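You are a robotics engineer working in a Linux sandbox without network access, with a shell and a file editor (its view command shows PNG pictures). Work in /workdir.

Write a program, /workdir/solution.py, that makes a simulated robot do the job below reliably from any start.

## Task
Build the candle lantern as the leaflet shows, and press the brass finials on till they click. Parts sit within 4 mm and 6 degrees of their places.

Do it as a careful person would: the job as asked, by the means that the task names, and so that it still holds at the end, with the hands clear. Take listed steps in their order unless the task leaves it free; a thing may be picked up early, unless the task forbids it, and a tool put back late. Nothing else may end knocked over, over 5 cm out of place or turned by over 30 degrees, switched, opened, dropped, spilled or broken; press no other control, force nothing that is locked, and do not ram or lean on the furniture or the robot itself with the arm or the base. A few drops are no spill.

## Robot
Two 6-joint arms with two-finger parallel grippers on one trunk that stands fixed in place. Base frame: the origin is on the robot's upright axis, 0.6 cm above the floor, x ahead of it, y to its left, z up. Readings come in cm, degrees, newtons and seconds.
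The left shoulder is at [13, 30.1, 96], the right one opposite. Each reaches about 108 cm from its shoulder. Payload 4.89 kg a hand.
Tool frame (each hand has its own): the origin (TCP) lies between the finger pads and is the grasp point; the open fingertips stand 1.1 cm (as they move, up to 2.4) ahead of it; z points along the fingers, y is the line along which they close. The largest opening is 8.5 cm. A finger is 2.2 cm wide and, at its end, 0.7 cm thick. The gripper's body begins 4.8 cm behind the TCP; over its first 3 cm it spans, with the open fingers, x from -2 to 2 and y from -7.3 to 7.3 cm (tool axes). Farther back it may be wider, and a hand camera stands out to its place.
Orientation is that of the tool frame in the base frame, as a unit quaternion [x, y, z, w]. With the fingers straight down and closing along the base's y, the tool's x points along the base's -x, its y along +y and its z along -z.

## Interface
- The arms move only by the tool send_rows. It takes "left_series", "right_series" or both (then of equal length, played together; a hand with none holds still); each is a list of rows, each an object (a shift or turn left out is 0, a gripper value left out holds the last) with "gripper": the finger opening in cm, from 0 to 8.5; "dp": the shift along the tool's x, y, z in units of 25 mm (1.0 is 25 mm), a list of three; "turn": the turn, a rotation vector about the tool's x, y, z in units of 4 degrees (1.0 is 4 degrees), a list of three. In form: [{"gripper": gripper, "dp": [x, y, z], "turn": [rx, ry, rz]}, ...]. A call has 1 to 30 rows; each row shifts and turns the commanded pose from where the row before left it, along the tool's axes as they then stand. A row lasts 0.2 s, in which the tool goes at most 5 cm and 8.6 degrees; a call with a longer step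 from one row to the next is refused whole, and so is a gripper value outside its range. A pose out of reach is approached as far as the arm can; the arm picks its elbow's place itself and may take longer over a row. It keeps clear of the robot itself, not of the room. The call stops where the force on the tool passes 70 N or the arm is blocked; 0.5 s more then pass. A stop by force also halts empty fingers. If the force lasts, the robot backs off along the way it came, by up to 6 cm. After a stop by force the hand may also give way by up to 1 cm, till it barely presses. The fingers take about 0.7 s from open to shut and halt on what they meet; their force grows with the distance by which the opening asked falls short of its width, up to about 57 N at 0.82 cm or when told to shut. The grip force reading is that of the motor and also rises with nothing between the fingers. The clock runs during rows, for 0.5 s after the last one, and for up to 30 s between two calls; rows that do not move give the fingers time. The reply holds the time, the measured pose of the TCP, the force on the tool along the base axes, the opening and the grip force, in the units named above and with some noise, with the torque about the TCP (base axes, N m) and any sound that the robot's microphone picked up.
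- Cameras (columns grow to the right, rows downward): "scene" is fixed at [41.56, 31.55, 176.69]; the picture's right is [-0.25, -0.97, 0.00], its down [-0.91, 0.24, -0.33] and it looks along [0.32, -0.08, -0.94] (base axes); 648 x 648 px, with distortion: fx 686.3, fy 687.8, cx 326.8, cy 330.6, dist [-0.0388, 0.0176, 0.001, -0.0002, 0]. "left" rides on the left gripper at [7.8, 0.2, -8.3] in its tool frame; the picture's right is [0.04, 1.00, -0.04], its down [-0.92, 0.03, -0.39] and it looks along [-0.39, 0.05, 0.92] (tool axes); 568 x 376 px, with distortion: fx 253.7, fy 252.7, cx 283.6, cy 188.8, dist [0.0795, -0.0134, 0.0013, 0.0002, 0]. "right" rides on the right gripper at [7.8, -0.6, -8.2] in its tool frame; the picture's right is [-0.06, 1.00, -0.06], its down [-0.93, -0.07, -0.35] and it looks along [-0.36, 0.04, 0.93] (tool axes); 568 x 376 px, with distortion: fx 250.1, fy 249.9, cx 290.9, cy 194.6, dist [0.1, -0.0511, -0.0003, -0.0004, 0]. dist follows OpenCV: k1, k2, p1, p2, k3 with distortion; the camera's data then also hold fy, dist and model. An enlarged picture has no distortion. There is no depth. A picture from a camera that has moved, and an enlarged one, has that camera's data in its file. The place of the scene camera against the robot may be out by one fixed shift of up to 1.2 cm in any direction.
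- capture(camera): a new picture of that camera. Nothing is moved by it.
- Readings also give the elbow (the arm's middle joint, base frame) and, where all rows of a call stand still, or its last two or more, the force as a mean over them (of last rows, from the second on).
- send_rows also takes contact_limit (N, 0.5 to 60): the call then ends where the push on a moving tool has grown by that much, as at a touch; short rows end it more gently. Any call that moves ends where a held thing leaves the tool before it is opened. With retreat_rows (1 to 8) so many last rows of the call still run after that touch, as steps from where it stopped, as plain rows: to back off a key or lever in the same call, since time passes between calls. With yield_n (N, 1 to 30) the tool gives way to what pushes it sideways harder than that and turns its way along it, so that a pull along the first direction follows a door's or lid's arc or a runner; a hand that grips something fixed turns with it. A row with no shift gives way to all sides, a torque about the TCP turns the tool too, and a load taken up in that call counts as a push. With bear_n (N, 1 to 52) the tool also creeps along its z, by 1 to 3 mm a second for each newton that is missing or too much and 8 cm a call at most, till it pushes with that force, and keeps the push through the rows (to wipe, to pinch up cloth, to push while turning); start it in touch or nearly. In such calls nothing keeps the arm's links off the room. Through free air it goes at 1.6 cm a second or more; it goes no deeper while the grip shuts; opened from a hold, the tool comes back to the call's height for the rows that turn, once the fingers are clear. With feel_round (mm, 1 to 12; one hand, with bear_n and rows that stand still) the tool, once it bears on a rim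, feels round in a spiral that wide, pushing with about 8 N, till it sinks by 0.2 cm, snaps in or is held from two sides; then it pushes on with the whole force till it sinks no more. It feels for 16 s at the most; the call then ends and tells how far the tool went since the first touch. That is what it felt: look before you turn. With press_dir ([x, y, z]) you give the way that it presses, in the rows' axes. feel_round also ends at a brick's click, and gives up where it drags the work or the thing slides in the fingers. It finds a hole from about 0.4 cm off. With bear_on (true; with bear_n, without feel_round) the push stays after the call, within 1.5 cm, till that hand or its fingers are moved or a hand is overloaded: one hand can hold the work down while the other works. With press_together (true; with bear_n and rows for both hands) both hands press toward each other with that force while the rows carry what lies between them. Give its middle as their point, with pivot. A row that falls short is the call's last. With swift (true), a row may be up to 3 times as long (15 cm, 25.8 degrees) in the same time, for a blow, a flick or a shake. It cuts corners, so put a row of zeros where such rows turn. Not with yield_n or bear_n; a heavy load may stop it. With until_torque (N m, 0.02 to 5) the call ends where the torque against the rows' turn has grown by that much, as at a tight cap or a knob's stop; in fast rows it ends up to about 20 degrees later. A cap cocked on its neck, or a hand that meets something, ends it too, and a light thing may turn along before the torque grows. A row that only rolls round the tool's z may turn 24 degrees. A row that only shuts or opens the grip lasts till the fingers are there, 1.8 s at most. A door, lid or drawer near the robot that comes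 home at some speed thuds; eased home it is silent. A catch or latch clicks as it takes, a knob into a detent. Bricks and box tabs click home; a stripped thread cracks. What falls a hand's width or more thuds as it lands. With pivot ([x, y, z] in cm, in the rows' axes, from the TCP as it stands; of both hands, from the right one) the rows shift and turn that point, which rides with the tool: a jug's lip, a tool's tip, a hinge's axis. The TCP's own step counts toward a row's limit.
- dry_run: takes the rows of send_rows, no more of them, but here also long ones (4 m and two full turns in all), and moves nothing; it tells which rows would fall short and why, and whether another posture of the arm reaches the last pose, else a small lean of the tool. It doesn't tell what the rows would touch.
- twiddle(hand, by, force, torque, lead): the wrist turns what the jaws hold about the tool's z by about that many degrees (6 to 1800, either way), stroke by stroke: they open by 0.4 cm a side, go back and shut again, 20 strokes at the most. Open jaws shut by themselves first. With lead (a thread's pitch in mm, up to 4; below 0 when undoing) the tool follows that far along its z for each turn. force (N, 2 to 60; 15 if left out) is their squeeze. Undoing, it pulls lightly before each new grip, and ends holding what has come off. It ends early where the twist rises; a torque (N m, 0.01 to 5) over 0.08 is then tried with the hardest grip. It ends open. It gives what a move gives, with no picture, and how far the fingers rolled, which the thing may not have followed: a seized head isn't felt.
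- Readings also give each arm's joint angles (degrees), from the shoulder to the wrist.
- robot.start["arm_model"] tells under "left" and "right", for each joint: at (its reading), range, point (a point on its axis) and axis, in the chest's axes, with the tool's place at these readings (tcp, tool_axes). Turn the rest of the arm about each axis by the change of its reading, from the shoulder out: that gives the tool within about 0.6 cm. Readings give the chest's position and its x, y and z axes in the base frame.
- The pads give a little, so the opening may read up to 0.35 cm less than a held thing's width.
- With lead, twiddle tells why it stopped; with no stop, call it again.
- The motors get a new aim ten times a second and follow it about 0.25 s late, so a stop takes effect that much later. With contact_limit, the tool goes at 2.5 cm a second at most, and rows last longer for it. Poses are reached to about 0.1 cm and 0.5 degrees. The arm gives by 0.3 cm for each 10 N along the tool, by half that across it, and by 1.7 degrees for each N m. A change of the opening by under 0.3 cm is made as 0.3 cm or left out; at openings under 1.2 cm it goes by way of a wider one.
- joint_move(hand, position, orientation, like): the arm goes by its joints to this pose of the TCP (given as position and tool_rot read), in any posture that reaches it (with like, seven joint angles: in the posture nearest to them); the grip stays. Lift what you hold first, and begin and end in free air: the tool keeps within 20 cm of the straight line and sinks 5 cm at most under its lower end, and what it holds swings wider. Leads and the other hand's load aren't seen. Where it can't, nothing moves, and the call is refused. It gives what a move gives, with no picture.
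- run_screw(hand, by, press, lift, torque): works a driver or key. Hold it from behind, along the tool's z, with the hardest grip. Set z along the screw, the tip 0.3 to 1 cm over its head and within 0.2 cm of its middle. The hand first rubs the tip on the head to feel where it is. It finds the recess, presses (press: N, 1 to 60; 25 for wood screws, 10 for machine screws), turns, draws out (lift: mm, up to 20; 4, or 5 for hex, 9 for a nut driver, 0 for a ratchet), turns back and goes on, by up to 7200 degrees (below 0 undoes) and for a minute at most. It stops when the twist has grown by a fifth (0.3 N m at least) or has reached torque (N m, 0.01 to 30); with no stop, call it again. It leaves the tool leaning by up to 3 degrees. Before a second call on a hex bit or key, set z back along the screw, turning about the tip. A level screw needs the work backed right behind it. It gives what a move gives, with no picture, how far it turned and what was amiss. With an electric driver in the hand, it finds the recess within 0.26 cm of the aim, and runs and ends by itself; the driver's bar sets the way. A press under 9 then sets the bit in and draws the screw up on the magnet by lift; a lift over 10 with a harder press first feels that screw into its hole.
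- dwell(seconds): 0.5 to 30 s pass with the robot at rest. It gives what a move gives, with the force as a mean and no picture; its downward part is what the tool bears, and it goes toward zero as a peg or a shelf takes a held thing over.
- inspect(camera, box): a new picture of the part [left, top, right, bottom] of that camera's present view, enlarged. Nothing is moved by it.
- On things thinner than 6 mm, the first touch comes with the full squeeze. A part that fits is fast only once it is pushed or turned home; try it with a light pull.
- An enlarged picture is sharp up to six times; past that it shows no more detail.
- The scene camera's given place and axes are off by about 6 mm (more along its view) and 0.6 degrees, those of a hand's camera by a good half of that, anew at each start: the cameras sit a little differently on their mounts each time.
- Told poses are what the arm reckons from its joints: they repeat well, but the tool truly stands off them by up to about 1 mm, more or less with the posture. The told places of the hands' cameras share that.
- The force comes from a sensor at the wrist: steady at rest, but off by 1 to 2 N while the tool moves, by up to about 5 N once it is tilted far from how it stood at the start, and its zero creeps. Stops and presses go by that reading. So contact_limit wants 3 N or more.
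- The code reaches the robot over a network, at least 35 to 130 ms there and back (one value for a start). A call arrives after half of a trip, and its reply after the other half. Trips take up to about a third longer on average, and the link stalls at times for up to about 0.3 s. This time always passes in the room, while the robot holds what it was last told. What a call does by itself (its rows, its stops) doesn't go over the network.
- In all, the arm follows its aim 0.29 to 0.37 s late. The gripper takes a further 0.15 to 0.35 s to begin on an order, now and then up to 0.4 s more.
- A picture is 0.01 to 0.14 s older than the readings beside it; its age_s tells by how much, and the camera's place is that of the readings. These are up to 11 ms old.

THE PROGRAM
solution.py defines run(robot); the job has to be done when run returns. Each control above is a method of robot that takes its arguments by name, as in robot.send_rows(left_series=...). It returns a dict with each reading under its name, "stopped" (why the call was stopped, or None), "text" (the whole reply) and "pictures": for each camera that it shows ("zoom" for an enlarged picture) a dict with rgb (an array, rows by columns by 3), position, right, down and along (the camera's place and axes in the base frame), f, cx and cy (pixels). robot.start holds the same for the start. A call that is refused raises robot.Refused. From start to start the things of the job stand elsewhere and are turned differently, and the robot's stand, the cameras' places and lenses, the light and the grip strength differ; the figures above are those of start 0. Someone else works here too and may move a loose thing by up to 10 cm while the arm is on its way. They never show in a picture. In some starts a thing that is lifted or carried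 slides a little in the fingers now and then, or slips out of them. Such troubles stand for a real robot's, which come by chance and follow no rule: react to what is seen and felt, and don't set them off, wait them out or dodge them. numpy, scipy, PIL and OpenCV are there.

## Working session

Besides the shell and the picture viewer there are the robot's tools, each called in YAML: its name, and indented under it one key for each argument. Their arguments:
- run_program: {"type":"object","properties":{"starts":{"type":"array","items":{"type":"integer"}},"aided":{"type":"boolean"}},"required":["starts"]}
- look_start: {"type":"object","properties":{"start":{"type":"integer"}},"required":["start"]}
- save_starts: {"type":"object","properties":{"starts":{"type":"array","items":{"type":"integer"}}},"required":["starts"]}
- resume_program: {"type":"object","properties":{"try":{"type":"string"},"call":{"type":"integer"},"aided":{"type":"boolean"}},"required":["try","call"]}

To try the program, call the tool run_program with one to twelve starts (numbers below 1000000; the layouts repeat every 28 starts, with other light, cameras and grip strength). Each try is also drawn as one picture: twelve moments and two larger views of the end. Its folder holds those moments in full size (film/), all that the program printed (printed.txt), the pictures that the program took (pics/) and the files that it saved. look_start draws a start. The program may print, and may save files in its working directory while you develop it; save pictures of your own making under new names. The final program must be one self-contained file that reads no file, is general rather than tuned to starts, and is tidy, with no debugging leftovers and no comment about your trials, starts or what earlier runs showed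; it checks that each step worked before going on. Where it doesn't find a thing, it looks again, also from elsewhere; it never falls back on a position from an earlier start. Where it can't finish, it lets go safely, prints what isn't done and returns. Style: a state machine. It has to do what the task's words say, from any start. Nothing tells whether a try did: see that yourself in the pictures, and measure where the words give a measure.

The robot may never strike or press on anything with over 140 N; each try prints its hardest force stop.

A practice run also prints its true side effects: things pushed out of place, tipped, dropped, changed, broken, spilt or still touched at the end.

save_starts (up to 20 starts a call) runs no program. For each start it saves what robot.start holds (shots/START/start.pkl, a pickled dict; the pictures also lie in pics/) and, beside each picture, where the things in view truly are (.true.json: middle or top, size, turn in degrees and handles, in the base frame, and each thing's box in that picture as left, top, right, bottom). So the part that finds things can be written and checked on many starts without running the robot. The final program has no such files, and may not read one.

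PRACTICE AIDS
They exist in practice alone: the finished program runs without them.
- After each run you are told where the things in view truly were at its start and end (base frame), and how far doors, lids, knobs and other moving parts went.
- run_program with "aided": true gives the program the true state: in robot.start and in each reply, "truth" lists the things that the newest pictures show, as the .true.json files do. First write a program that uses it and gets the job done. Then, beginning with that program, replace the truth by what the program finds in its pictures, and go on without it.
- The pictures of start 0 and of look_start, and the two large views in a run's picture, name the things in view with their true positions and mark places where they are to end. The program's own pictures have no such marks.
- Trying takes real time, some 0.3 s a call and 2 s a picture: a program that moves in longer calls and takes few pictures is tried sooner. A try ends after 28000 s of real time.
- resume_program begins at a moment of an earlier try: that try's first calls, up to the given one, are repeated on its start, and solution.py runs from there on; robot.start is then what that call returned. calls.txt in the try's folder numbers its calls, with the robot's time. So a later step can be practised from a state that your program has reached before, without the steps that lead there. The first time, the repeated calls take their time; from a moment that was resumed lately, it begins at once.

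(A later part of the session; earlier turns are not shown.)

```bash
cd /workdir && cat src/30_fit.py src/40_cell.py
```

```text
# ---------------------------------------------------------------- fitting shapes to pictures

# Mean and spread of log red/green, log blue/green and log brightness, all taken against the mat's.
PALETTE = dict(mat=((0.0, 0.0, -0.18), (0.022, 0.035, 0.28)), desk=((0.32, -0.22, -0.42), (0.06, 0.1, 0.25)),
               teal=((-0.92, 0.16, -0.72), (0.3, 0.08, 0.4)), red=((0.82, -0.1, -0.95), (0.17, 0.25, 0.4)),
               wood=((0.215, -0.07, -0.6), (0.045, 0.065, 0.3)), grey=((-0.05, 0.09, -0.05), (0.025, 0.03, 0.3)),
               wax=((-0.04, -0.03, 0.22), (0.04, 0.05, 0.17)), brass=((0.19, -0.6, -0.35), (0.07, 0.15, 0.3)),
               pine=((0.06, -0.19, -0.25), (0.03, 0.05, 0.3)), black=((-0.06, 0.12, -1.2), (0.05, 0.06, 0.3)),
               other=((0.0, 0.0, -0.7), (0.7, 0.7, 1.5)))
COLOURS = list(PALETTE)


def tints(rgb):
    log = np.log(np.asarray(rgb, np.float32) + 6)
    return np.stack([log[..., 0] - log[..., 1], log[..., 2] - log[..., 1], log.mean(-1)], -1)


class View:
    """An enlarged picture with the pose of its camera (x right, y down, z along the view)."""

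    def __init__(self, picture, camera, correction, mat_tint=None):
        self.rgb, self.camera = np.ascontiguousarray(picture["rgb"], np.uint8), camera
        self.f, self.centre = picture["f"], np.array([picture["cx"], picture["cy"]])
        self.told = camera_pose(picture)
        self.T = self.told @ correction
        self.mat_tint = mat_tint
        self.screens = []

    def colours(self):
        """For each colour of the palette, how likely each pixel is to show it."""
        smooth = cv2.GaussianBlur(self.rgb.astype(np.float32), (0, 0), 0.7)
        tint = tints(smooth) - self.mat_tint
        mat = (abs(tint) < (0.015, 0.02, 0.45)).all(-1)
        if mat.mean() > 0.04:
            tint[..., 2] -= np.percentile(tint[mat, 2], 60)
        grain = (2.0 / (smooth[..., 1] + 6)) ** 2
        odds = np.array([-0.5 * sum((tint[..., k] - mean[k]) ** 2 / (spread[k] ** 2 + grain)
                                    + np.log(spread[k] ** 2 + grain) for k in range(3))
                         for mean, spread in PALETTE.values()], np.float32)
        odds = np.exp(0.7 * (odds - odds.max(0)))
        return dict(zip(COLOURS, odds / odds.sum(0)))

    def slopes(self):
        """Colour gradients along the columns and rows, relative to the local brightness."""
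        smooth = cv2.GaussianBlur(self.rgb.astype(np.float32), (0, 0), 0.9)
        level = cv2.GaussianBlur(smooth.mean(2), (0, 0), 5)[..., None] + 25
        return [cv2.Scharr(smooth, cv2.CV_32F, a, 1 - a) / (32 * level) for a in (1, 0)]

    def project(self, points):
        p = (points - self.T[:3, 3]) @ self.T[:3, :3]
        return p[..., :2] / np.maximum(p[..., 2:], 0.1) * self.f + self.centre

    def shows(self, pixels, border=3):
        return ((pixels > border) & (pixels < np.array(self.rgb.shape[1::-1]) - 1 - border)).all(-1)

    def hidden(self, points, things, own=None):
        """Which points lie behind the robot or one of the things."""
        eye, hidden = self.T[:3, 3], np.zeros(len(points), bool)
        rays = unit(points - eye)
        for thing in list(things) + self.screens:
            to = thing.middle - eye
            rows = ~hidden & (to @ to - (rays @ to) ** 2 < (thing.solid.radius + 0.5) ** 2)
            if rows.any():
                back = inv(thing.T)
                hidden[rows] = thing.solid.hides(apply(back, points[rows]), apply(back, eye),
                                                 -0.012 if thing is own else thing.fuzz - 0.012)
        return hidden

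    def draw(self, thing):
        """Yields, for each piece of a thing, its window in the picture, its depth there and its colour."""
        back, size = inv(thing.T) @ self.T, self.rgb.shape[1::-1]
        for k, corners in enumerate(thing.solid.corners):
            pixels = self.project(apply(thing.T, corners))
            (left, top), (right, bottom) = np.clip([pixels.min(0), pixels.max(0) + 2], 0, size).astype(int)
            if left < right and top < bottom:
                v, u = np.mgrid[top:bottom, left:right]
                rays = np.dstack([u - self.centre[0], v - self.centre[1], np.full(u.shape, self.f)]) / self.f
                enter, leave = thing.solid.crossing(k, back[:3, 3], rays @ back[:3, :3].T)
                yield np.s_[top:bottom, left:right], np.where(enter < leave, enter, np.inf), thing.solid.colours[k]

    def screened(self):
        """The pixels that may show the robot."""
        mask = np.zeros(self.rgb.shape[:2], np.uint8)
        for thing in self.screens:
            for corners in thing.solid.corners:
                pixels = self.project(apply(thing.T, corners)).clip(-1e4, 1e4)
                if ((apply(thing.T, corners) - self.T[:3, 3]) @ self.T[:3, 2]).max() > 1:
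                    cv2.fillConvexPoly(mask, cv2.convexHull(pixels.astype(np.int32)), 1)
        return cv2.dilate(mask, np.ones((11, 11))) > 0


def camera_pose(picture):
    u, _, vt = np.linalg.svd(np.column_stack([picture["right"], picture["down"], picture["along"]]))
    return pose(picture["position"], u @ vt)


def sample(image, pixels, outside=0.0, how=cv2.INTER_LINEAR):
    pixels = pixels.astype(np.float32)
    return cv2.remap(image, pixels[..., 0], pixels[..., 1], how, borderValue=(outside,) * 4)


class Play:
    """The freedom of things or views that move as one: shifts and turns of so much in a given frame."""

    def __init__(self, members, shift, turn, frame=None):
        self.members = members
        self.sigma = np.r_[np.broadcast_to(shift, 3), np.radians(np.broadcast_to(turn, 3))]
        self.pivots = [np.eye(4) if frame is None else inv(m.T) @ frame for m in members]
        self.used = np.zeros(6)

    def slope(self, trace):
        """How each edge sample of a trace moves for one sigma of each freedom."""
        total = np.zeros((len(trace.points), 6))
        for member, pivot in zip(self.members, self.pivots):
            if member is trace.thing or member is trace.view:
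                F = member.T @ pivot
                pull = trace.pull @ F[:3, :3] * (1 if member is trace.thing else -1)
                total += np.hstack([pull, np.cross(apply(inv(F), trace.points), pull)])
        return total * self.sigma

    def move(self, step):
        self.used += step
        step = step * self.sigma
        for member, pivot in zip(self.members, self.pivots):
            member.T = member.T @ pivot @ pose(step[:3], from_rotvec(np.degrees(step[3:]))) @ inv(pivot)


class Growth:
    """The freedom of a thing to be larger or smaller."""

    def __init__(self, thing, sigma):
        self.thing, self.sigma, self.used = thing, sigma, np.zeros(1)
        self.factor = 1.0

    def slope(self, trace):
        arms = trace.points - self.thing.T[:3, 3]
        return (trace.pull * arms).sum(1, keepdims=True) * self.sigma * (trace.thing is self.thing)

    def move(self, step):
        self.factor = 1 + step[0] * self.sigma


class Trace:
    """The visible edges of a thing in one view, and the picture's edges that lie near them."""

    STEPS = 30

    def __init__(self, thing, view, scenery, reach, most=300):
        self.thing, self.view = thing, view
        rows = thing.solid.edges
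        rays = unit(apply(inv(thing.T), view.T[:3, 3]) - rows[:, :3])
        one, two = (rays * rows[:, 6:9]).sum(1), (rays * rows[:, 9:12]).sum(1)
        crease = (rows[:, 12] > 0) & (np.minimum(one, two) > 0.12)
        rows = rows[((one * two < 0) | crease) & (abs((rays * rows[:, 3:6]).sum(1)) < 0.985)]
        rows = rows[np.linspace(0, len(rows) - 1, min(len(rows), 2 * most)).astype(int)]
        points, outline = apply(thing.T, rows[:, :3]), len(rows)
        keep = np.flatnonzero(view.shows(view.project(points), 4))
        keep = keep[~view.hidden(points[keep], [thing] + [t for t in scenery if t is not thing], thing)]
        self.share = len(keep) / max(outline, 1)
        keep = keep[np.linspace(0, len(keep) - 1, min(len(keep), most)).astype(int)]
        self.points = points[keep]
        if len(keep):
            self.search(rows[keep, 3:6] @ thing.T[:3, :3].T, reach)

    def search(self, directions, reach):
        view = self.view
        pixels = view.project(self.points)
        along = unit(view.project(self.points + 0.01 * directions) - pixels)
        across = along[:, ::-1] * (1, -1)
        self.pixel = (self.points - view.T[:3, 3]) @ view.T[:3, 2] / view.f
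        self.pull = np.column_stack([across, -(across * (pixels - view.centre)).sum(1) / view.f]) @ view.T[:3, :3].T
        self.reach = max(reach, 4 * float(self.pixel.mean()))
        self.offsets = np.linspace(-self.reach, self.reach, 2 * self.STEPS + 1)
        grid = pixels[:, None] + (self.offsets / self.pixel[:, None])[..., None] * across[:, None]
        gx, gy = (sum(sample(image, grid + k * along[:, None]) for k in (-2, 0, 2)) / 3 for image in view.slopes)
        profile = (np.linalg.norm(gx * across[:, None, :1] + gy * across[:, None, 1:], axis=2)
                   - 0.7 * np.linalg.norm(gx * along[:, None, :1] + gy * along[:, None, 1:], axis=2))
        before, here, after = profile[:, :-2], profile[:, 1:-1], profile[:, 2:]
        window = 2 * round(3.5 * self.pixel.mean() / self.reach * self.STEPS) + 1
        echo = 0.25 * ndimage.maximum_filter1d(here, window, axis=1)
        peaks = np.where((here >= before) & (here > after) & (here > np.maximum(echo, 0.006)), here, 0)
        nudge = (before - after) / np.minimum(2 * (before - 2 * here + after), -1e-9)
        best = np.argsort(-peaks, axis=1)[:, :5]
        self.found = self.offsets[best + 1] + np.take_along_axis(nudge, best, 1).clip(-1, 1) * self.reach / self.STEPS
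        strength = np.take_along_axis(peaks, best, 1)
        self.strength = strength / (strength + 0.04)

    def match(self, moved, width):
        """For each sample, moved by so much, the likeliest edge's offset and how well it fits."""
        width = np.maximum(width, 0.9 * self.pixel)[:, None]
        score = self.strength * np.exp(-0.5 * ((self.found - moved[:, None]) / width) ** 2)
        best = score.argmax(1)[:, None]
        return np.take_along_axis(self.found, best, 1)[:, 0], np.take_along_axis(score, best, 1)[:, 0]

    def score(self, moved, width):
        """The summed fit of the samples for each column of offsets."""
        width = max(width, float(self.pixel.mean()))
        table = (self.strength[:, None] * np.exp(-0.5 * ((self.found[:, None] - self.offsets[:, None]) / width) ** 2)).max(2)
        table[:, [0, -1]] = 0
        index = np.rint(moved / self.reach * self.STEPS + self.STEPS).clip(0, 2 * self.STEPS).astype(int)
        return np.take_along_axis(table, index, 1).sum(0)


def traces_of(pairs, scenery, reach):
    traces = [Trace(thing, view, scenery, reach) for thing, view in pairs]
    return [t for t in traces if len(t.points) >= 6]


def fit(pairs, plays, scenery, reaches=(0.6, 0.25, 0.15)):
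    """Moves things and views within their play till the things' edges lie on those of the pictures.

    pairs are (thing, view). Reaches of 0.4 cm and more begin with a random search.
    """
    random = np.random.default_rng(0)
    for reach in reaches:
        traces = traces_of(pairs, scenery, reach)
        if not traces:
            return
        slopes = [np.hstack([play.slope(t) for play in plays]) for t in traces]
        used = np.concatenate([play.used for play in plays])
        step = np.zeros(len(used))
        if reach >= 0.4:
            effect = sum(J.T @ J for J in slopes) / sum(len(J) for J in slopes)
            spread = np.linalg.cholesky(np.linalg.inv(np.eye(len(used)) + effect / (0.35 * reach) ** 2))
            elite = step[:, None]
            for size in (1.0, 0.6, 0.35, 0.2, 0.1):
                tries = elite[:, random.integers(elite.shape[1], size=500)]
                tries = np.hstack([elite, tries + size * spread @ random.normal(size=tries.shape)])
                score = sum(t.score(J @ tries, reach * (0.07 + 0.12 * size)) for t, J in zip(traces, slopes))
                elite = tries[:, np.argsort(0.5 * ((tries + used[:, None]) ** 2).sum(0) - score)[:16]]
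            step = elite[:, 0]
        for width in np.geomspace(min(reach / 2.5, max(0.1, reach / 8)), 0.035, 6):
            H, g = np.eye(len(used)), -used
            for t, J in zip(traces, slopes):
                offset, weight = t.match(J @ step, width)
                weight = weight / (0.04 ** 2 + t.pixel ** 2)
                H, g = H + J.T @ (J * weight[:, None]), g + J.T @ (weight * offset)
            step = np.linalg.solve(H, g)
        for play, part in zip(plays, np.split(step, np.cumsum([len(p.used) for p in plays])[:-1])):
            play.move(part)


def edge_support(thing, views, scenery):
    """The share of the thing's visible edges that the pictures show, and how many samples are visible."""
    traces = traces_of([(thing, view) for view in views], scenery, 0.2)
    scores = np.concatenate([t.match(np.zeros(len(t.points)), 0.05)[1] for t in traces] + [[]])
    return float(np.minimum(scores / 0.4, 1).sum() / max(len(scores), 1)), len(scores)


# ---------------------------------------------------------------- the workplace: looking and moving in it

@functools.cache
def link(length, radius, overhang):
    return Solid([(rod(-overhang * EZ, (length + overhang) * EZ, radius), "")], spacing=5)


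@functools.cache
def probes(solid):
    """Points about 0.8 cm apart that stand for a solid in tests of clearance."""
    points = np.vstack([solid.edges[solid.edges[:, 12] > 0, :3], solid.skin[:, :3]])
    corners = solid.vertices[np.unique(np.rint(solid.vertices / 0.2), axis=0, return_index=True)[1]]
    return np.vstack([corners, points[np.unique(np.rint(points / 0.8), axis=0, return_index=True)[1]]])


def clearance(points, radii, things, within=1.5):
    """The least distance between some balls and some things, up to within."""
    least = within
    for thing in things:
        near = np.linalg.norm(points - thing.middle, axis=1) - radii < thing.solid.radius + least
        if near.any():
            size = np.broadcast_to(radii, len(points))[near]
            distances = thing.solid.distance(apply(inv(thing.T), points[near]), size + max(least, 0))
            least = min(least, (distances - size).min())
    return float(least)


class Cell:
    """The robot, its cameras and what is known of the things around it."""

    LINK_RADII = (6.5, 6.5, 5.0, 5.5, 5.5)

    def __init__(self, robot):
        self.robot = robot
        self.arms = {name: Arm(robot, name) for name in HANDS}
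        self.lenses = robot.start["pictures"]
        self.mounts = {name: inv(arm.at) @ camera_pose(self.lenses[name]) for name, arm in self.arms.items()}
        self.corrections = {name: np.eye(4) for name in self.lenses}
        self.mat_tints = {}
        self.onlookers = ()    # the cameras that were calibrated from afar
        self.random = np.random.default_rng(0)
        self.kit = Kit()
        self.mat = None        # frame on the mat, under the base as first found; x points to the leaflet
        self.ground = []       # the desk and the mat
        self.fields = []       # distances to the holders and to the clutter on the desk
        self.fixtures = []     # the leaflet and the posts' rack
        self.built = []        # the base and the parts that are in it
        self.loose = []        # the parts still to go in

    @property
    def base(self):
        return self.built[0]

    @property
    def table(self):
        return self.mat[2, 3]

    def things(self, but=None):
        return [t for t in self.fixtures + self.built + self.loose if t is not but]

    def other(self, arm):
        return self.arms["left" if arm.name == "right" else "right"]

    # -- the robot's own body

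    def hand(self, arm):
        """The fingers as they stand, and what they hold."""
        held = [] if arm.load is None else [arm.load.at(arm.at @ arm.load.T)]
        return [Thing(fingers(round(min(arm.width, 8.5), 1)), arm.at, fuzz=0.08)] + held

    def body(self, arm):
        """The arm and its hand as they stand."""
        things = self.hand(arm) + [Thing(link(14, 4.6, 0), arm.at @ pose(-24.5 * EZ)),
                                   Thing(link(3, 2.6, 0), arm.at @ self.mounts[arm.name] @ pose(-4 * EZ))]
        joints = arm.kin.frames(arm.joints)[1]
        for a, b, radius in zip(joints, joints[1:], self.LINK_RADII):
            things.append(Thing(link(round(np.linalg.norm(b - a)), radius, 6), pose(a, turn_onto(EZ, b - a))))
        return things

    def balls(self, arm, T):
        """Balls that cover the arm and the hand camera, from the gripper's body back."""
        points = [apply(T, [-13.5 * EZ, -17 * EZ, -20.5 * EZ, -26 * EZ, (5, 0, -11.3),
                            apply(self.mounts[arm.name], -1.5 * EZ)])]
        radii = [4.4, 4.6, 5.0, 5.5, 1.5, 2.7]
        joints = arm.kin.frames(arm.kin.joints(T))[1]
        for a, b, radius in zip(joints, joints[1:], self.LINK_RADII):
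            points.append(np.linspace(a, b, math.ceil(np.linalg.norm(b - a) / 5) + 1))
            radii += [radius] * len(points[-1])
        return np.vstack(points), np.array(radii)

    def hand_room(self, T, width, things, within=1.5):
        """How far the fingers stay clear of the things and the fields at tool pose T."""
        hand = Thing(fingers(round(width, 1)), T)
        least = self.part_room(hand, things, within)
        near = [apply(t.T, probes(t.solid)) for t in things
                if t.kind in self.kit.solids and np.linalg.norm(t.middle - T[:3, 3]) < t.solid.radius + 9]
        return clearance(np.vstack(near), 0.0, [hand], least) if near else least

    def part_room(self, part, things, within=1.5):
        points = apply(part.T, probes(part.solid))
        return min([clearance(points, 0.0, things, within)] + [f.distance(points).min() for f in self.fields])

    def arm_room(self, arm, T, things, within=1.5):
        """How far the arm and its camera stay clear of the things, the ground and the fields at tool pose T."""
        if not arm.kin.allows(arm.kin.joints(T)):
            return -np.inf
        centres, radii = self.balls(arm, T)
        return min([clearance(centres, radii + 0.3, things + self.ground, within)]
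                   + [(f.distance(centres) - radii).min() for f in self.fields])

    def room(self, arm, T, width, things, load=None, within=1.5):
        """How far the arm, its fingers and its load (a thing in the tool frame) stay clear at tool pose T."""
        least = self.arm_room(arm, T, things, within)
        if least > -np.inf:
            least = self.hand_room(T, width, things + self.ground, least)
            if load is not None:
                least = self.part_room(load.at(T @ load.T), things + self.ground, least)
        return least

    def bulk(self, arm, T):
        """The arm with its tool at T, somewhat thicker than it is."""
        joints = np.vstack([arm.kin.frames(arm.kin.joints(T))[1], T[:3, 3]])
        return [Thing(link(round(np.linalg.norm(b - a)), radius + 3, 8), pose(a, turn_onto(EZ, b - a)))
                for a, b, radius in zip(joints, joints[1:], self.LINK_RADII + (8.0,))]

    def obstacles(self, arm):
        return self.things() + self.bulk(self.other(arm), self.other(arm).at)

    # -- moving

    def route(self, arm, A, B, width, things, load=None):
        """The rows of a free way from A to B: up, across and down. None if there is none."""
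        def free(path, least):
            return all(self.room(arm, T, width, things, load, max(least, 0) + 0.1) >= least for T in path)

        tight = [min(self.room(arm, T, width, things, load) - 0.12, 0.2) for T in (A, B)]
        low, high = sorted((A[2, 3], B[2, 3]))
        heights = [max(low, self.table + 13)] + [max(high, self.table + 13) + rise for rise in (0, 3, 6, 10, 14, 19)]
        for (spare, pull), height in itertools.product(((2, 0), (2, 10), (1, 0), (1, 12), (1, 25)), heights):
            up, down = (arm.climb(T, max(height - T[2, 3], 0)) for T in (A, B))
            if not free([up[-1], down[-1]], spare):
                continue
            across = arm.swing(up[-1], down[-1], pull)
            if (free(across[2::4], spare) and free(thinned([up[-1]] + across, 2.2), spare)
                    and free(up[1:], tight[0]) and free(down[1:], tight[1])):
                legs = (thinned(up, 2.5)[:len(up) - 1], across, thinned(down[::-1], 2.5)[:len(down) - 1])
                return [T for leg in legs for T in leg + leg[-1:]]
        return None

    def travel(self, arm, T, opening=8.5):
        """Takes the hand to pose T through free air; empty fingers go to the opening once they are clear."""
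        path = self.route(arm, arm.aim, T, min(arm.width, opening), self.obstacles(arm), arm.load)
        if path is None:
            raise Setback(f"the {arm.name} hand has no free way")
        clear = int(np.argmax([min(T[2, 3], self.table + 22) for T in path]))
        stopped = arm.follow(path, None if arm.load else opening, clear)
        arm.aim = arm.at.copy()
        if stopped:
            raise Setback(stopped)

    def vantage(self, arm, target, distance, direction=EZ, near=None):
        """A free tool pose whose camera sees the target from that far, as nearly as it can from that direction."""
        mount, options = self.mounts[arm.name], []
        outward = heading(target - arm.kin.origin)
        near = arm.joints if near is None else near
        for lean, side, roll in itertools.product((0, 12, 24, 36, 48), (0, -40, 40, -80, 80), range(-120, 121, 30)):
            R = tool_down(outward + roll, lean, outward + side)
            T = pose(target - R @ apply(mount, distance * EZ), R)
            q = arm.kin.joints(T)
            if arm.kin.allows(q, 6, 24) and (lean or not side):
                options.append((angle_between(-R @ mount[:3, 2], direction) + 0.06 * abs(q - near)[3:].sum(), T))
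        for _, T in sorted(options, key=lambda option: option[0]):
            if self.room(arm, T, 8.5, self.things(), arm.load, 2.5) >= 2.5:
                return T
        return None

    def watch_poses(self, arm):
        """Where an idle hand can wait: before the desk's edge and to its own side, with the lantern in view."""
        mount, target = self.mounts[arm.name], self.mat[:3, 3] + 8 * EZ
        for distance, aside in itertools.product((54, 64, 76, 90), (42, 32, 52)):
            toward = heading(self.mat[:3, 0]) - arm.kin.side * aside
            R = tool_down(toward, 55 + distance / 8 - angle_between(mount[:3, 2], EZ), toward)
            T = pose(target - R @ apply(mount, distance * EZ), R)
            if arm.kin.strain(T) < np.inf:
                yield T

    def park(self, arm, work=()):
        """Has a hand wait where it is out of the way of the other, which is going to the poses of its work."""
        other = self.other(arm)
        swept = [self.balls(other, T) for W in [other.at, *work]
                 for T in other.climb(W, max(self.table + 30 - W[2, 3], 0))[::4]]
        centres, radii = (np.concatenate(part) for part in zip(*swept))
        places = [T for T in self.watch_poses(arm) if clearance(centres, radii, self.bulk(arm, T), 3) >= 3]
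        if not places:
            raise Setback(f"the {arm.name} hand has no place to wait")
        if all(gap(arm.at, T)[0] > 3 for T in places[:6]):
            self.travel(arm, places[0])

    def take_up(self, arm, work=()):
        """Makes this the working arm."""
        self.park(self.other(arm), work)

    # -- looking

    def look(self, camera, points=None, margin=1.0):
        """An enlarged picture that holds the points with a margin, or all that the camera sees."""
        lens = self.lenses[camera]
        full = np.array(lens["rgb"].shape[1::-1], float)
        low, high = np.zeros(2), full
        if points is not None:
            T = self.arms[camera].at @ self.mounts[camera] if camera in self.arms else camera_pose(lens)
            p = apply(inv(T @ self.corrections[camera]), points)
            depth = np.maximum(p[:, 2:], 1.0)
            xy = np.vstack([(p[:, :2] - margin) / depth, (p[:, :2] + margin) / depth]).clip(-1.2, 1.2)
            pixels = (xy * lens["f"] + (lens["cx"], lens["cy"])).clip(0, full)
            size = full * np.clip((np.ptp(pixels, axis=0) / full).max(), 1 / 6, 1)
            low = ((pixels.min(0) + pixels.max(0) - size) / 2).clip(0, full - size)
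            high = low + size
        reply = self.robot.inspect(camera=camera, box=np.rint([*low, *high]).astype(int).tolist())
        view = View(reply["pictures"]["zoom"], camera, self.corrections[camera], self.mat_tints.get(camera))
        for arm in self.arms.values():
            view.screens += self.hand(arm) if arm.name == camera else self.body(arm)
        LOG.view(self, view)  #DEV
        return view

    def patch(self, x, y, height=8.0):
        """The corners of a space above the mat."""
        return apply(self.mat, block(x, y, (0, height)))


def outline(things):
    return np.vstack([apply(t.T, t.solid.vertices) for t in things])
```

```bash
cd /workdir && cat src/50_setup.py src/60_survey.py
```

```text
# ---------------------------------------------------------------- finding the base, calibrating the cameras

DESK_HEIGHT = 77.0  # only where the search for the base begins; the cameras measure the true height


def ring_candidates(view, height):
    """Places at this height where a bright ring lies on a darker ground, the likeliest first."""
    step, corner = 0.2, np.array([45.0, -45.0])
    grid = np.mgrid[0:375, 0:700].transpose(1, 2, 0) * step + corner
    pixels = view.project(np.dstack([grid, np.full(grid.shape[:2], height)]))
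    green = np.log(sample(cv2.GaussianBlur(view.rgb[..., 1].astype(np.float32), (0, 0), 0.6), pixels) + 10)
    bright = cv2.dilate(green, np.ones((3, 3)))

    def at(image, radius, angle):
        return np.roll(image, np.rint(-radius / step * np.array([math.cos(angle), math.sin(angle)])).astype(int), (0, 1))

    score = sum((at(bright, 2.65, a) - np.maximum(at(bright, 1.7, a), at(bright, 3.6, a))).clip(-0.3, 0.3)
                for a in np.arange(24) * math.pi / 12)
    score = cv2.GaussianBlur(score, (0, 0), 1)
    peaks = np.argwhere((score == ndimage.maximum_filter(score, 15)) & (score > 1.5))
    peaks = sorted(peaks, key=lambda peak: -score[tuple(peak)])[:3]
    return [np.r_[grid[tuple(peak)], height] for peak in peaks]


def find_base(view, kit, height):
    """The bare base in a view, by its brass ring and its sockets; its upper face is near the given height."""
    grey = view.rgb.mean(2, dtype=np.float32)
    sockets = np.vstack([square(0.4, 0, a * kit.pitch, b * kit.pitch) for a, b in QUADRANTS])
    for ring in ring_candidates(view, height + kit.ring_height):
        poses = [pose(ring - kit.ring_height * EZ, rot(EZ, yaw)) for yaw in range(-45, 45, 2)]
        dark = sample(grey, view.project(np.array([apply(T, sockets) for T in poses])), 255).mean(1)
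        base = Thing(kit.solids["base"], poses[dark.argmin()], "base", rest=UPRIGHT)
        if fit_by_sight(base, view):
            return base
    return None


def fit_by_sight(base, view):
    """Fits the base to one view, with most play along the line of sight."""
    sight = base.T[:3, 3] - view.T[:3, 3]
    frame = pose(base.T[:3, 3], turn_onto(EZ, sight))
    play = Play([base], (1, 1, 0.06 * np.linalg.norm(sight)), 2.5, frame)
    fit([(base, view)], [play], [], (1.2, 0.5, 0.2))
    support, count = edge_support(base, [view], [])
    return support > 0.7 and count > 100


def sight_pads(cell, arm):
    """Corrects the place of a hand's camera by its picture of the finger pads."""
    marks = Thing(pads(arm.width), arm.at)
    view = cell.look(arm.name, outline([marks]))
    view.screens = []
    fit([(marks, view)], [Play([view], 0.5, 0.1)], [], (1.2, 0.5, 0.2))
    if edge_support(marks, [view], [])[0] < 0.45:
        return []
    cell.corrections[arm.name] = inv(view.told) @ view.T
    return [(marks, view)]


def slab(cell, x, y, z):
    return Thing(Solid([(block(x, y, z), "")], spacing=20), cell.mat)


def set_base(cell, base):
    """Takes the base as standing level there, and the mat's frame from it."""
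    base.T = pose(base.T[:3, 3], rot(EZ, heading(base.T[:3, 0])))
    cell.built = [base]
    cell.mat = shifted(base.T, -cell.kit.base_height * EZ)
    cell.ground = [slab(cell, (-27, 70), (-120, 120), (-40, 0))]


def first_sight(cell):
    """Finds the base roughly; if the scene camera does not show it, the hands draw back and look too."""
    for attempt in range(3):
        for camera in ("scene",) + HANDS:
            view = cell.look(camera)
            base = find_base(view, cell.kit, DESK_HEIGHT + cell.kit.base_height)
            if base is not None:
                sight = base.T[:3, 3] - view.T[:3, 3]
                base.T = shifted(base.T, sight * (DESK_HEIGHT + cell.kit.base_height - base.T[2, 3]) / sight[2])
                return set_base(cell, base)
        for arm in cell.arms.values():
            side = arm.kin.side
            T = pose((45 + 8 * attempt, 15 + side * (42 - 10 * attempt), 112), tool_down(-25 * side, 25, -25 * side))
            arm.follow(arm.swing(arm.aim, T) + [T])
    raise Setback("the lantern's base was not found")


def learn_tint(cell, view):
    """Notes the colour in which this camera shows the mat around the base."""
    points = apply(cell.mat, np.array([(x, y, 0) for x in np.arange(-13, 7, 0.5) for y in np.arange(-13, 13, 0.5)]))
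    points = points[view.shows(view.project(points)) & ~view.hidden(points, [Thing(cell.base.solid, cell.base.T, fuzz=1)])]
    tint = tints(sample(cv2.blur(view.rgb, (3, 3)), view.project(points)[None])[0])
    similar = abs(tint[:, None, :2] - tint[:, :2]).max(2) < 0.02
    tint = tint[similar[similar.sum(1).argmax()]]
    cell.mat_tints[view.camera] = np.r_[np.median(tint[:, :2], 0), np.percentile(tint[:, 2], 75)].astype(np.float32)


def calibrate(cell, attempt):
    """Measures the base's place, the parts' scale and the true places of all three cameras."""
    arm = min(cell.arms.values(), key=lambda a: np.linalg.norm(cell.mat[:3, 3] - a.kin.origin) - 5 * a.kin.side)
    cell.take_up(arm)
    pairs, views, poses = [], [], []
    for direction in ((-0.3, 0, 1), (-0.4, -0.6, 1), (-0.2, 0.6, 1), (-0.9, 0, 1), (-0.6, 0.3, 1)):
        T = cell.vantage(arm, cell.base.T[:3, 3], 32, cell.mat[:3, :3] @ rot(EZ, wrap(35 * attempt, 120)) @ direction)
        if T is None:
            continue
        cell.travel(arm, shifted(T, max(cell.table + 19 - T[2, 3], 0) * EZ))
        pairs += sight_pads(cell, arm)
        view = cell.look(arm.name, outline(cell.built), 2 if views else 5)
        base = find_base(view, cell.kit, cell.base.T[2, 3])
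        if base is not None:
            views.append(view)
            poses.append(inv(view.T) @ base.T)
            set_base(cell, base)
        if len(views) >= 3 and pairs:
            break
    else:
        raise Setback("the hand camera did not show the base and the fingers")
    every = views + [view for _, view in pairs]
    for view in every:
        view.T = view.told @ cell.corrections[arm.name]
    rows = np.vstack([np.column_stack([np.eye(3), -v.T[:3, :3] @ T[:3, 3]]) for v, T in zip(views, poses)])
    *place, scale = np.linalg.lstsq(rows, np.concatenate([v.T[:3, 3] for v in views]), rcond=None)[0]
    base = cell.base.at(pose(place, cell.base.T[:3, :3]))
    for reach in (0.5, 0.25, 0.15, 0.15):
        base.solid = Kit(scale).solids["base"]
        growth = Growth(base, 0.02)
        plays = [Play([base], 0.5, (0, 0, 1)), Play(every, 0.3, 0.5), growth]
        fit(pairs + [(base, view) for view in views], plays, [], (reach,))
        scale *= growth.factor
    cell.kit = Kit(scale)
    base.solid = cell.kit.solids["base"]
    if min(edge_support(base, [view], [])[0] for view in views) < 0.7:
        raise Setback("the views of the base do not agree")
    cell.corrections[arm.name] = inv(views[0].told) @ views[0].T
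    set_base(cell, base)
    learn_tint(cell, views[0])
    return arm


def calibrate_onlooker(cell, camera):
    """Corrects another camera's place by its picture of the measured base."""
    pairs = sight_pads(cell, cell.arms[camera]) if camera in cell.arms else []
    view = cell.look(camera, outline([cell.base]), 3)
    every = [view] + [v for _, v in pairs]
    play = Play(every, 0.1, 0.7, pairs[0][0].T) if pairs else Play(every, 1.0, 0.7)
    fit([(cell.base, view)], [play], [], (3.5, 1.2, 0.4))
    fit(pairs + [(cell.base, view)], [play], [], (0.25, 0.15))
    support, count = edge_support(cell.base, [view], [])
    if support < 0.6 or count < 80:
        return False
    cell.corrections[camera] = inv(view.told) @ view.T
    learn_tint(cell, view)
    return True


# ---------------------------------------------------------------- finding the parts

# A way to rest: the turn about y, the range of the tilt about x, the range of the lowest point's height.
Rest = collections.namedtuple("Rest", "turn tilts lifts")
UPRIGHT, LYING = Rest(0, (0, 0), (0, 0)), Rest(0, (90, 90), (0, 0))
SLAT_RESTS = [UPRIGHT, Rest(0, (35, 90), (0, 2.2)), Rest(0, (0, 40), (0, 1)), Rest(90, (0, 0), (0, 0))]
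RESTS = dict(base=[UPRIGHT], rack=[UPRIGHT], teal=SLAT_RESTS, red=SLAT_RESTS,
             top=[Rest(0, (0, 0), (0, 1)), Rest(0, (-25, 25), (0, 1)), Rest(0, (-140, 140), (0, 0))],
             candle=[UPRIGHT, LYING, Rest(0, (0, 90), (0, 3.2))],
             post=[Rest(0, (0, 0), (0.3, 0.5)), LYING, UPRIGHT, Rest(0, (30, 130), (0, 2.5))],
             finial=[Rest(0, (83, 90), (0, 0)), UPRIGHT, Rest(0, (60, 120), (0, 2.5))])
SEARCH_ORDER = (("base",), ("top",), ("candle",), ("post",), ("rack",), SLATS, ("finial",))

# Where to search, in the mat's frame: the ranges of x and y, and the height of the ground.
GROUNDS = (((-23, 10), (-37, 37), 0.0), ((-26, 24), (-54, 54), -MAT_THICKNESS))

# For each colour of the parts: what speaks for or against it, and the widest patch that the parts can make.
LIKES = dict(wood=(dict(wood=1, desk=0.4, mat=-1), 24), wax=(dict(wax=1, pine=0.3, mat=-0.3, desk=-1), 8),
             grey=(dict(grey=1, wax=0.5, mat=-0.3, pine=-0.8, desk=-1), 5.5), pine=(dict(pine=1, mat=-1, desk=-1), 16),
             teal=(dict(teal=1, mat=-1, desk=-1), 11), red=(dict(red=1, mat=-1, desk=-1), 11),
             brass=(dict(brass=1, pine=0.1, desk=-0.2, mat=-1), 5))


def spins(axis, degrees):
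    return Rotation.from_rotvec(np.outer(degrees, axis), degrees=True).as_matrix()


def liking(view, colour, ground):
    """From 1 where a pixel shows a part's colour down to -1 where it shows the bare ground."""
    if colour not in LIKES:
        return np.ones(view.rgb.shape[:2], np.float32)
    weights, widest = LIKES[colour]
    value = sum(weights.get(name, -0.25) * share for name, share in view.colours.items())
    radius = widest / 2 * view.f * max(-view.T[2, 2], 0.3) / max(view.T[2, 3] - ground - 8, 5)
    patches = (cv2.blur(view.colours[colour], (5, 5)) > 0.4).astype(np.uint8)
    cores = cv2.distanceTransform(patches, cv2.DIST_L2, 3) > radius
    wide = cv2.distanceTransform((~cores).astype(np.uint8), cv2.DIST_L2, 3) < 1.3 * radius
    return np.where(wide, np.minimum(value, 0), value)


class Survey:
    """Explains the colours in several views by things, and searches for further things in what is left."""

    def __init__(self, cell, views, known):
        self.cell, self.views = cell, views
        self.liking = functools.cache(lambda view, colour: liking(view, colour, cell.table))
        self.begin(known)

    def begin(self, known):
        self.known = []
        self.depths = [np.where(view.screened, 0, 1e3).astype(np.float32) for view in self.views]
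        self.claims = [np.zeros_like(depth) for depth in self.depths]
        for thing in known:
            self.claim(thing)

    def claim(self, thing):
        self.known.append(thing)
        for view, depths, claims in zip(self.views, self.depths, self.claims):
            for window, depth, colour in view.draw(thing):
                front = depth < depths[window]
                depths[window][front] = depth[front]
                claims[window][front] = self.liking(view, colour)[window][front].clip(0, 1)

    def complete(self, wanted, hints=()):
        """Finds as many as it can of the wanted kinds: the best of the hints first, then by their usual rests."""
        given, found = list(self.known), []
        hint = max((t for t in hints if t.kind in wanted), key=self.colour_support, default=None)
        if hint and self.colour_support(hint) > 0.2:
            self.settle(hint)
            found += [hint] * self.confirms(hint)
        for choice, ground, kinds in itertools.product(range(len(SLAT_RESTS)), GROUNDS, SEARCH_ORDER):
            shunned = []
            while len(shunned) < 4 and choice < len(RESTS[kinds[0]]):
                missing = collections.Counter(wanted) - collections.Counter(t.kind for t in found)
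                guesses = self.guess([k for k in missing.elements() if k in kinds], choice, ground, shunned)
                if not guesses:
                    break
                for thing in guesses:
                    self.settle(thing)
                for thing in guesses:
                    (found if self.confirms(thing) else shunned).append(thing)
                self.begin(given + found)
        return found

    def guess(self, kinds, choice, ground, shunned):
        """Claims the things of these kinds that the colours suggest."""
        guesses = []
        while kinds:
            kind = max(kinds, key=kinds.count)
            thing = self.search(kind, RESTS[kind][choice], ground, shunned)
            if thing is None or self.colour_support(thing) < 0.2:
                kinds = [k for k in kinds if k != kind]
            else:
                kinds.remove(kind)
                guesses.append(thing)
                self.claim(thing)
        return guesses

    def search(self, kind, rest, ground, shunned):
        """The thing of this kind, resting in this way, that explains most of what is left; or None."""
        solid, random = self.cell.kit.solids[kind], self.cell.random
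        colour, rest = solid.colours[0], rest._replace(lifts=np.add(rest.lifts, ground[2]))
        gains = [self.liking(view, colour) - claims for view, claims in zip(self.views, self.claims)]
        for (view, gain), thing in itertools.product(zip(self.views, gains), shunned):
            for window, depth, _ in view.draw(thing):
                gain[window][np.isfinite(depth) & (gain[window] > 0)] *= 0.8
        skin = random.permutation(solid.skin[solid.skin_colour == colour] - np.r_[solid.centre, 0, 0, 0])
        corners = solid.vertices[ConvexHull(solid.vertices).vertices] - solid.centre
        tallest = max(np.ptp(corners @ (rot(EX, tilt) @ rot(EY, rest.turn))[2]) for tilt in rest.tilts)
        seeds = self.seeds(gains, np.array([*ground[:2], rest.lifts + (0, tallest)]))
        if len(seeds) < 5:
            return None

        def poses(tries):
            R = spins(EZ, tries[:, 2]) @ spins(EX, tries[:, 3]) @ rot(EY, rest.turn)
            return R, np.column_stack([tries[:, :2], self.cell.table + tries[:, 4] - (R[:, 2] @ corners.T).min(1)])

        low, high = np.array([(-1e3, 1e3), (-1e3, 1e3), (-1e3, 1e3), rest.tilts, rest.lifts]).T
        tries = random.uniform(low, high, (2000, 5))
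        spots = np.einsum("nij,nj->ni", poses(tries)[0], random.choice(skin, len(tries))[:, :3])
        tries[:, :2] = (random.choice(seeds, len(tries)) - 0.7 * spots)[:, :2]
        strides = np.array([1, 1, 60 / solid.radius, 25, 0.7])
        for size in np.geomspace(0.9, 0.05, 16):
            gain, _ = self.totals(gains, *poses(tries), skin[:round(36 / size ** 0.6)])
            elite = tries[np.argsort(-gain)[:round(6 + 40 * size)]]
            steps = random.normal(size=(220, 5)) * strides * size * random.choice([0.3, 1], (220, 5))
            better, worse = elite[np.sort(random.integers(len(elite), size=(2, 80)), 0)]
            steps[:80] = 0.2 * steps[:80] + better - worse
            steps[:, 2] += 180 * (random.random(220) < 0.08)
            tries = np.vstack([elite, random.choice(elite, 220) + steps]).clip(low, high)
        (R,), (p,) = poses(tries[:1])
        return Thing(solid, pose(p - R @ solid.centre, R), kind, rest=rest)

    def seeds(self, gains, space):
        """Points within a space over the mat that show unexplained colour from most sides."""
        points = []
        for view, gain, depths in zip(self.views, gains, self.depths):
            pixels = self.cell.random.permutation(np.argwhere((gain > 0.5) & (depths > 0)))[:2500, ::-1]
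            rays = np.column_stack([pixels - view.centre, np.full(len(pixels), view.f)]) @ view.T[:3, :3].T
            drop = self.cell.table + self.cell.random.uniform(*space[2], len(rays)) - view.T[2, 3]
            points.append(view.T[:3, 3] + rays * (drop / rays[:, 2])[:, None])
        points = np.vstack(points)
        local = apply(inv(self.cell.mat), points)
        points = points[((local >= space[:, 0]) & (local <= space[:, 1])).all(1)][:30000]
        if not len(points):
            return points
        votes = sum(sample(gain * (depths > 0), view.project(points)[None])[0]
                    for view, gain, depths in zip(self.views, gains, self.depths))
        return points[votes >= min(np.percentile(votes, 75), 0.6 * votes.max())]

    def totals(self, maps, R, p, skin):
        """For poses R, p of some skin samples: the maps summed over what is seen of them, and that area."""
        total, area = np.zeros(len(p)), np.zeros(len(p))
        R, skin = R.astype(np.float32).transpose(0, 2, 1), skin.astype(np.float32)
        points, normals = skin[:, :3] @ R + p[:, None].astype(np.float32), skin[:, 3:] @ R
        for view, depths, values in zip(self.views, self.depths, maps):
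            T = view.T.astype(np.float32)
            rows = view.shows(view.project(p), -150)
            if rows.any():
                rays = points[rows] - T[:3, 3]
                local = rays @ T[:3, :3]
                pixels = local[..., :2] / local[..., 2:].clip(0.1) * view.f + view.centre.astype(np.float32)
                weight = (-np.einsum("nkd,nkd->nk", rays, normals[rows]) / np.linalg.norm(rays[:, :1], axis=2)).clip(0)
                weight *= local[..., 2] < sample(depths, pixels, how=cv2.INTER_NEAREST) + 0.1
                total[rows] += (weight * sample(values, pixels)).sum(1)
                area[rows] += weight.sum(1)
        return total / len(skin), area / len(skin)

    def colour_support(self, thing):
        """The share of what is seen of an unclaimed thing that has its colour and is not explained otherwise."""
        colour = thing.solid.colours[0]
        skin = thing.solid.skin[thing.solid.skin_colour == colour] - np.r_[thing.solid.centre, 0, 0, 0]
        gains = [self.liking(view, colour) - claims for view, claims in zip(self.views, self.claims)]
        gain, area = self.totals(gains, thing.T[None, :3, :3], thing.middle[None], skin)
        return float(gain[0] / (area[0] + 0.01))

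    def lookalikes(self, thing):
        """The poses of a thing that its colour alone does not tell apart."""
        R, solid = thing.T[:3, :3], thing.solid
        if thing.kind == "finial":
            turns = [np.eye(3)] + [rot(EZ, heading(R[:, 2]) + yaw) @ rot(EX, 87) for yaw in range(90, 450, 45)]
        elif thing.kind in SLATS and np.ptp(thing.rest.tilts):
            turns = [R @ rot(EX, tilt) for tilt in (0, 12, -12, 24, -24)]
        else:
            yaws = dict(top=(0, 90), rack=(0, 90), post=(0, 30, 60) if R[2, 2] > 0.9 else (0, 180))
            turns = [rot(EZ, yaw) @ R for yaw in yaws.get(thing.kind, (0,))]
        for R in turns:
            T = pose(thing.middle - R @ solid.centre, R)
            lift = apply(T, solid.vertices)[:, 2].min() - self.cell.table
            yield shifted(T, (np.clip(lift, *thing.rest.lifts) - lift) * EZ)

    def settle(self, thing):
        """Fits a roughly placed thing by its edges, as far as its way of resting allows."""
        views = [view for view in self.views if view.shows(view.project(thing.middle), -20)]
        others, results = [t for t in self.known if t is not thing], []
        reach = min(0.3 + 0.1 * thing.solid.radius, 1.0)
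        for T in self.lookalikes(thing):
            trial = thing.at(T)
            fit([(trial, view) for view in views], [resting_play(trial)], others, (reach, 0.4, 0.2))
            support, count = edge_support(trial, views, others)
            results.append((support * count / (count + 10), trial.T))
        thing.T = max(results, key=lambda result: result[0])[1]

    def confirms(self, thing):
        """Whether a thing has the right edges and colour. Only then it stays claimed."""
        self.begin([t for t in self.known if t is not thing])
        support, count = edge_support(thing, self.views, self.known)
        thing.dbg = (round(support, 2), count, round(self.colour_support(thing), 2))  #DEV
        if support < 0.62 or count < 25 or self.colour_support(thing) < 0.2:
            REJ.append((thing.kind, thing.dbg))  #DEV
            return False
        self.claim(thing)
        return True

    def adjust(self, things, cameras):
        """Brings the views of these cameras into line with all the things that were found, and fits those anew."""
        groups = [group for group in ([view for view in self.views if view.camera == c] for c in cameras) if group]
        plays = [resting_play(thing) for thing in things] + [Play(group, 0.15, 0.3) for group in groups]
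        fit(list(itertools.product(things + [self.cell.base], self.views)), plays, self.known, (0.35, 0.25))
        for thing in things:
            self.settle(thing)
        self.begin(list(self.known))


REJ = []  #DEV
def resting_play(thing):
    tilt = min(0.4 + np.ptp(thing.rest.tilts) / 4, 6)
    rise = min(0.04 + np.ptp(thing.rest.lifts) / 4, 0.4)
    return Play([thing], (0.5, 0.5, rise), (tilt, tilt, 12), pose(thing.middle))


class Field:
    """Distances to whatever the views show of some evidence, in a grid over the mat.

    A cell counts as filled if it stands on filled cells, shows the evidence, and no view sees through it.
    """

    def __init__(self, survey, evidence, space, step, least):
        self.back, self.corner, self.step = inv(survey.cell.mat), np.array(space)[:, 0], step
        grid = np.stack(np.meshgrid(*(np.arange(a, b, step) for a, b in space), indexing="ij"), -1)
        points = apply(survey.cell.mat, grid).reshape(len(grid), -1, 3)
        shown, clear = np.zeros((2,) + points.shape[:2], int)
        for view, depths, mask in zip(survey.views, survey.depths, evidence):
            pixels, depth = view.project(points), (points - view.T[:3, 3]) @ view.T[:3, 2]
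            seen = (depth > 3) & (depth < sample(cv2.erode(depths, np.ones((5, 5))), pixels, how=cv2.INTER_NEAREST))
            shown += seen & (sample(mask, pixels) > 0)
            clear += seen & (sample(cv2.dilate(mask, np.ones((3, 3))), pixels) == 0)
        filled = ((shown > 0) & (3 * clear <= shown)).reshape(grid.shape[:3])
        filled = ndimage.binary_opening(filled, np.ones((least, least, 1)))
        unseen = (shown + clear == 0).reshape(filled.shape)
        self.filled = filled & np.logical_and.accumulate(filled | unseen, axis=2)
        self.filled = np.logical_or.accumulate(self.filled[..., ::-1], axis=2)[..., ::-1]
        spare = np.pad(self.filled, ((0, 0), (0, 0), (0, 12)))
        self.distances = ndimage.distance_transform_edt(~spare, step) - step / 2 if spare.any() else spare + 9.0

    def distance(self, points):
        cells = (apply(self.back, points) - self.corner) / self.step
        cells[:, 2] = cells[:, 2].clip(0)
        return ndimage.map_coordinates(self.distances, cells.T, order=1, cval=9.0)


def map_surroundings(survey):
    """Fields for the small pine holders on the mat and for other things that stand near it."""
    holders, clutter = [], []
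    for view, depths, claims in zip(survey.views, survey.depths, survey.claims):
        shown, bare = view.colours, cv2.erode(depths, np.ones((5, 5))) > 999
        size = view.f * max(-view.T[2, 2], 0.3) / (view.T[2, 3] - survey.cell.table)
        for masks, mask, least in ((holders, bare & (shown["pine"] + shown["brass"] > 0.5), 0.25),
                                   (clutter, shown["mat"] + shown["desk"] + shown["wood"] + shown["pine"] < 0.4, 1.6)):
            disc = cv2.getStructuringElement(cv2.MORPH_ELLIPSE, (round(least * size) | 1,) * 2)
            mask = cv2.morphologyEx((mask & (claims < 0.3)).astype(np.uint8), cv2.MORPH_OPEN, disc)
            masks.append(cv2.morphologyEx(mask, cv2.MORPH_CLOSE, disc))
    return [Field(survey, holders, ((-23, 10), (-37, 37), (0.3, 1.4)), 0.2, 1),
            Field(survey, clutter, ((-22, 30), (-66, 66), (0.6, 30)), 0.8, 3)]


def measure_mat(survey):
    """The ranges of x and y over which the views show the mat's colour."""
    grid = np.stack(np.meshgrid(np.arange(-36, 24, 0.5), np.arange(-56, 56, 0.5), [0], indexing="ij"), -1)[:, :, 0]
    points = apply(survey.cell.mat, grid)
    votes = sum(sample((2 * view.colours["mat"] - 1) * (depths > 999), view.project(points))
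                for view, depths in zip(survey.views, survey.depths))
    mat = ndimage.binary_opening(votes > 0.2, np.ones((2, 2)))
    patches, _ = ndimage.label(ndimage.binary_closing(mat, np.ones((1, 23))))
    cells = grid[mat & (patches == np.bincount(patches[patches > 0]).argmax())]
    return np.percentile(cells[:, :2], (0.4, 99.6), axis=0).T


# ---------------------------------------------------------------- the leaflet

LEAFLET_SIZE, LEAFLET_LEAN = (42.0, 29.7), 31.6
TIER_PANELS = (((10.5, 19.5), (18.0, 25.0)), ((-19.5, -10.5), (9.0, 16.0)))  # steps 4 and 5, across and up the sheet


def find_leaflet(cell, views):
    """The sheet that leans behind the mat; x runs along its lower edge, y up its face. None if it is not seen."""
    width, height = LEAFLET_SIZE
    sheet = Solid([(block((-width / 2, width / 2), (0, height), (-0.2, 0)), "")], spacing=0.8)
    R, results = rot(EZ, -90) @ rot(EX, 90 - LEAFLET_LEAN), []
    for x, y in itertools.product((12, 16), (-4, 0, 4)):
        leaflet = Thing(sheet, cell.mat @ pose((x, y, 0.1), R), "leaflet")
        play = Play([leaflet], (2, 2, 0.15), (0, 0.7, 1), pose(leaflet.T[:3, 3], cell.mat[:3, :3]))
        fit([(leaflet, view) for view in views], [play], cell.built, (4, 1.5, 0.6, 0.3))
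        support, count = edge_support(leaflet, views, cell.built)
        results.append((support * count / (count + 40), leaflet))
    support, leaflet = max(results, key=lambda result: result[0])
    return leaflet if support > 0.45 else None


def read_tiers(leaflet, views):
    """The colours of the lower and the upper tier, from the slats that steps 4 and 5 add. None if unclear."""
    leads = []
    for across, up in TIER_PANELS:
        grid = np.stack(np.meshgrid(np.arange(*across, 0.1), np.arange(*up, 0.1), [0]), -1)[:, :, 0]
        total = 0.0
        for view in views:
            redness = tints(view.rgb)[..., 0] - view.mat_tint[0]
            marks = ((redness < -0.45) * 1.0 - (redness > 0.45)) * ~view.screened
            total += sample(marks.astype(np.float32), view.project(apply(leaflet.T, grid))).mean()
        leads.append(total)
    print("tiers", np.round(leads, 3))  #DEV
    if leads[0] * leads[1] >= 0 or abs(leads[0] - leads[1]) < 0.04:
        return None
    return ("teal", "red") if leads[0] > 0 else ("red", "teal")
```

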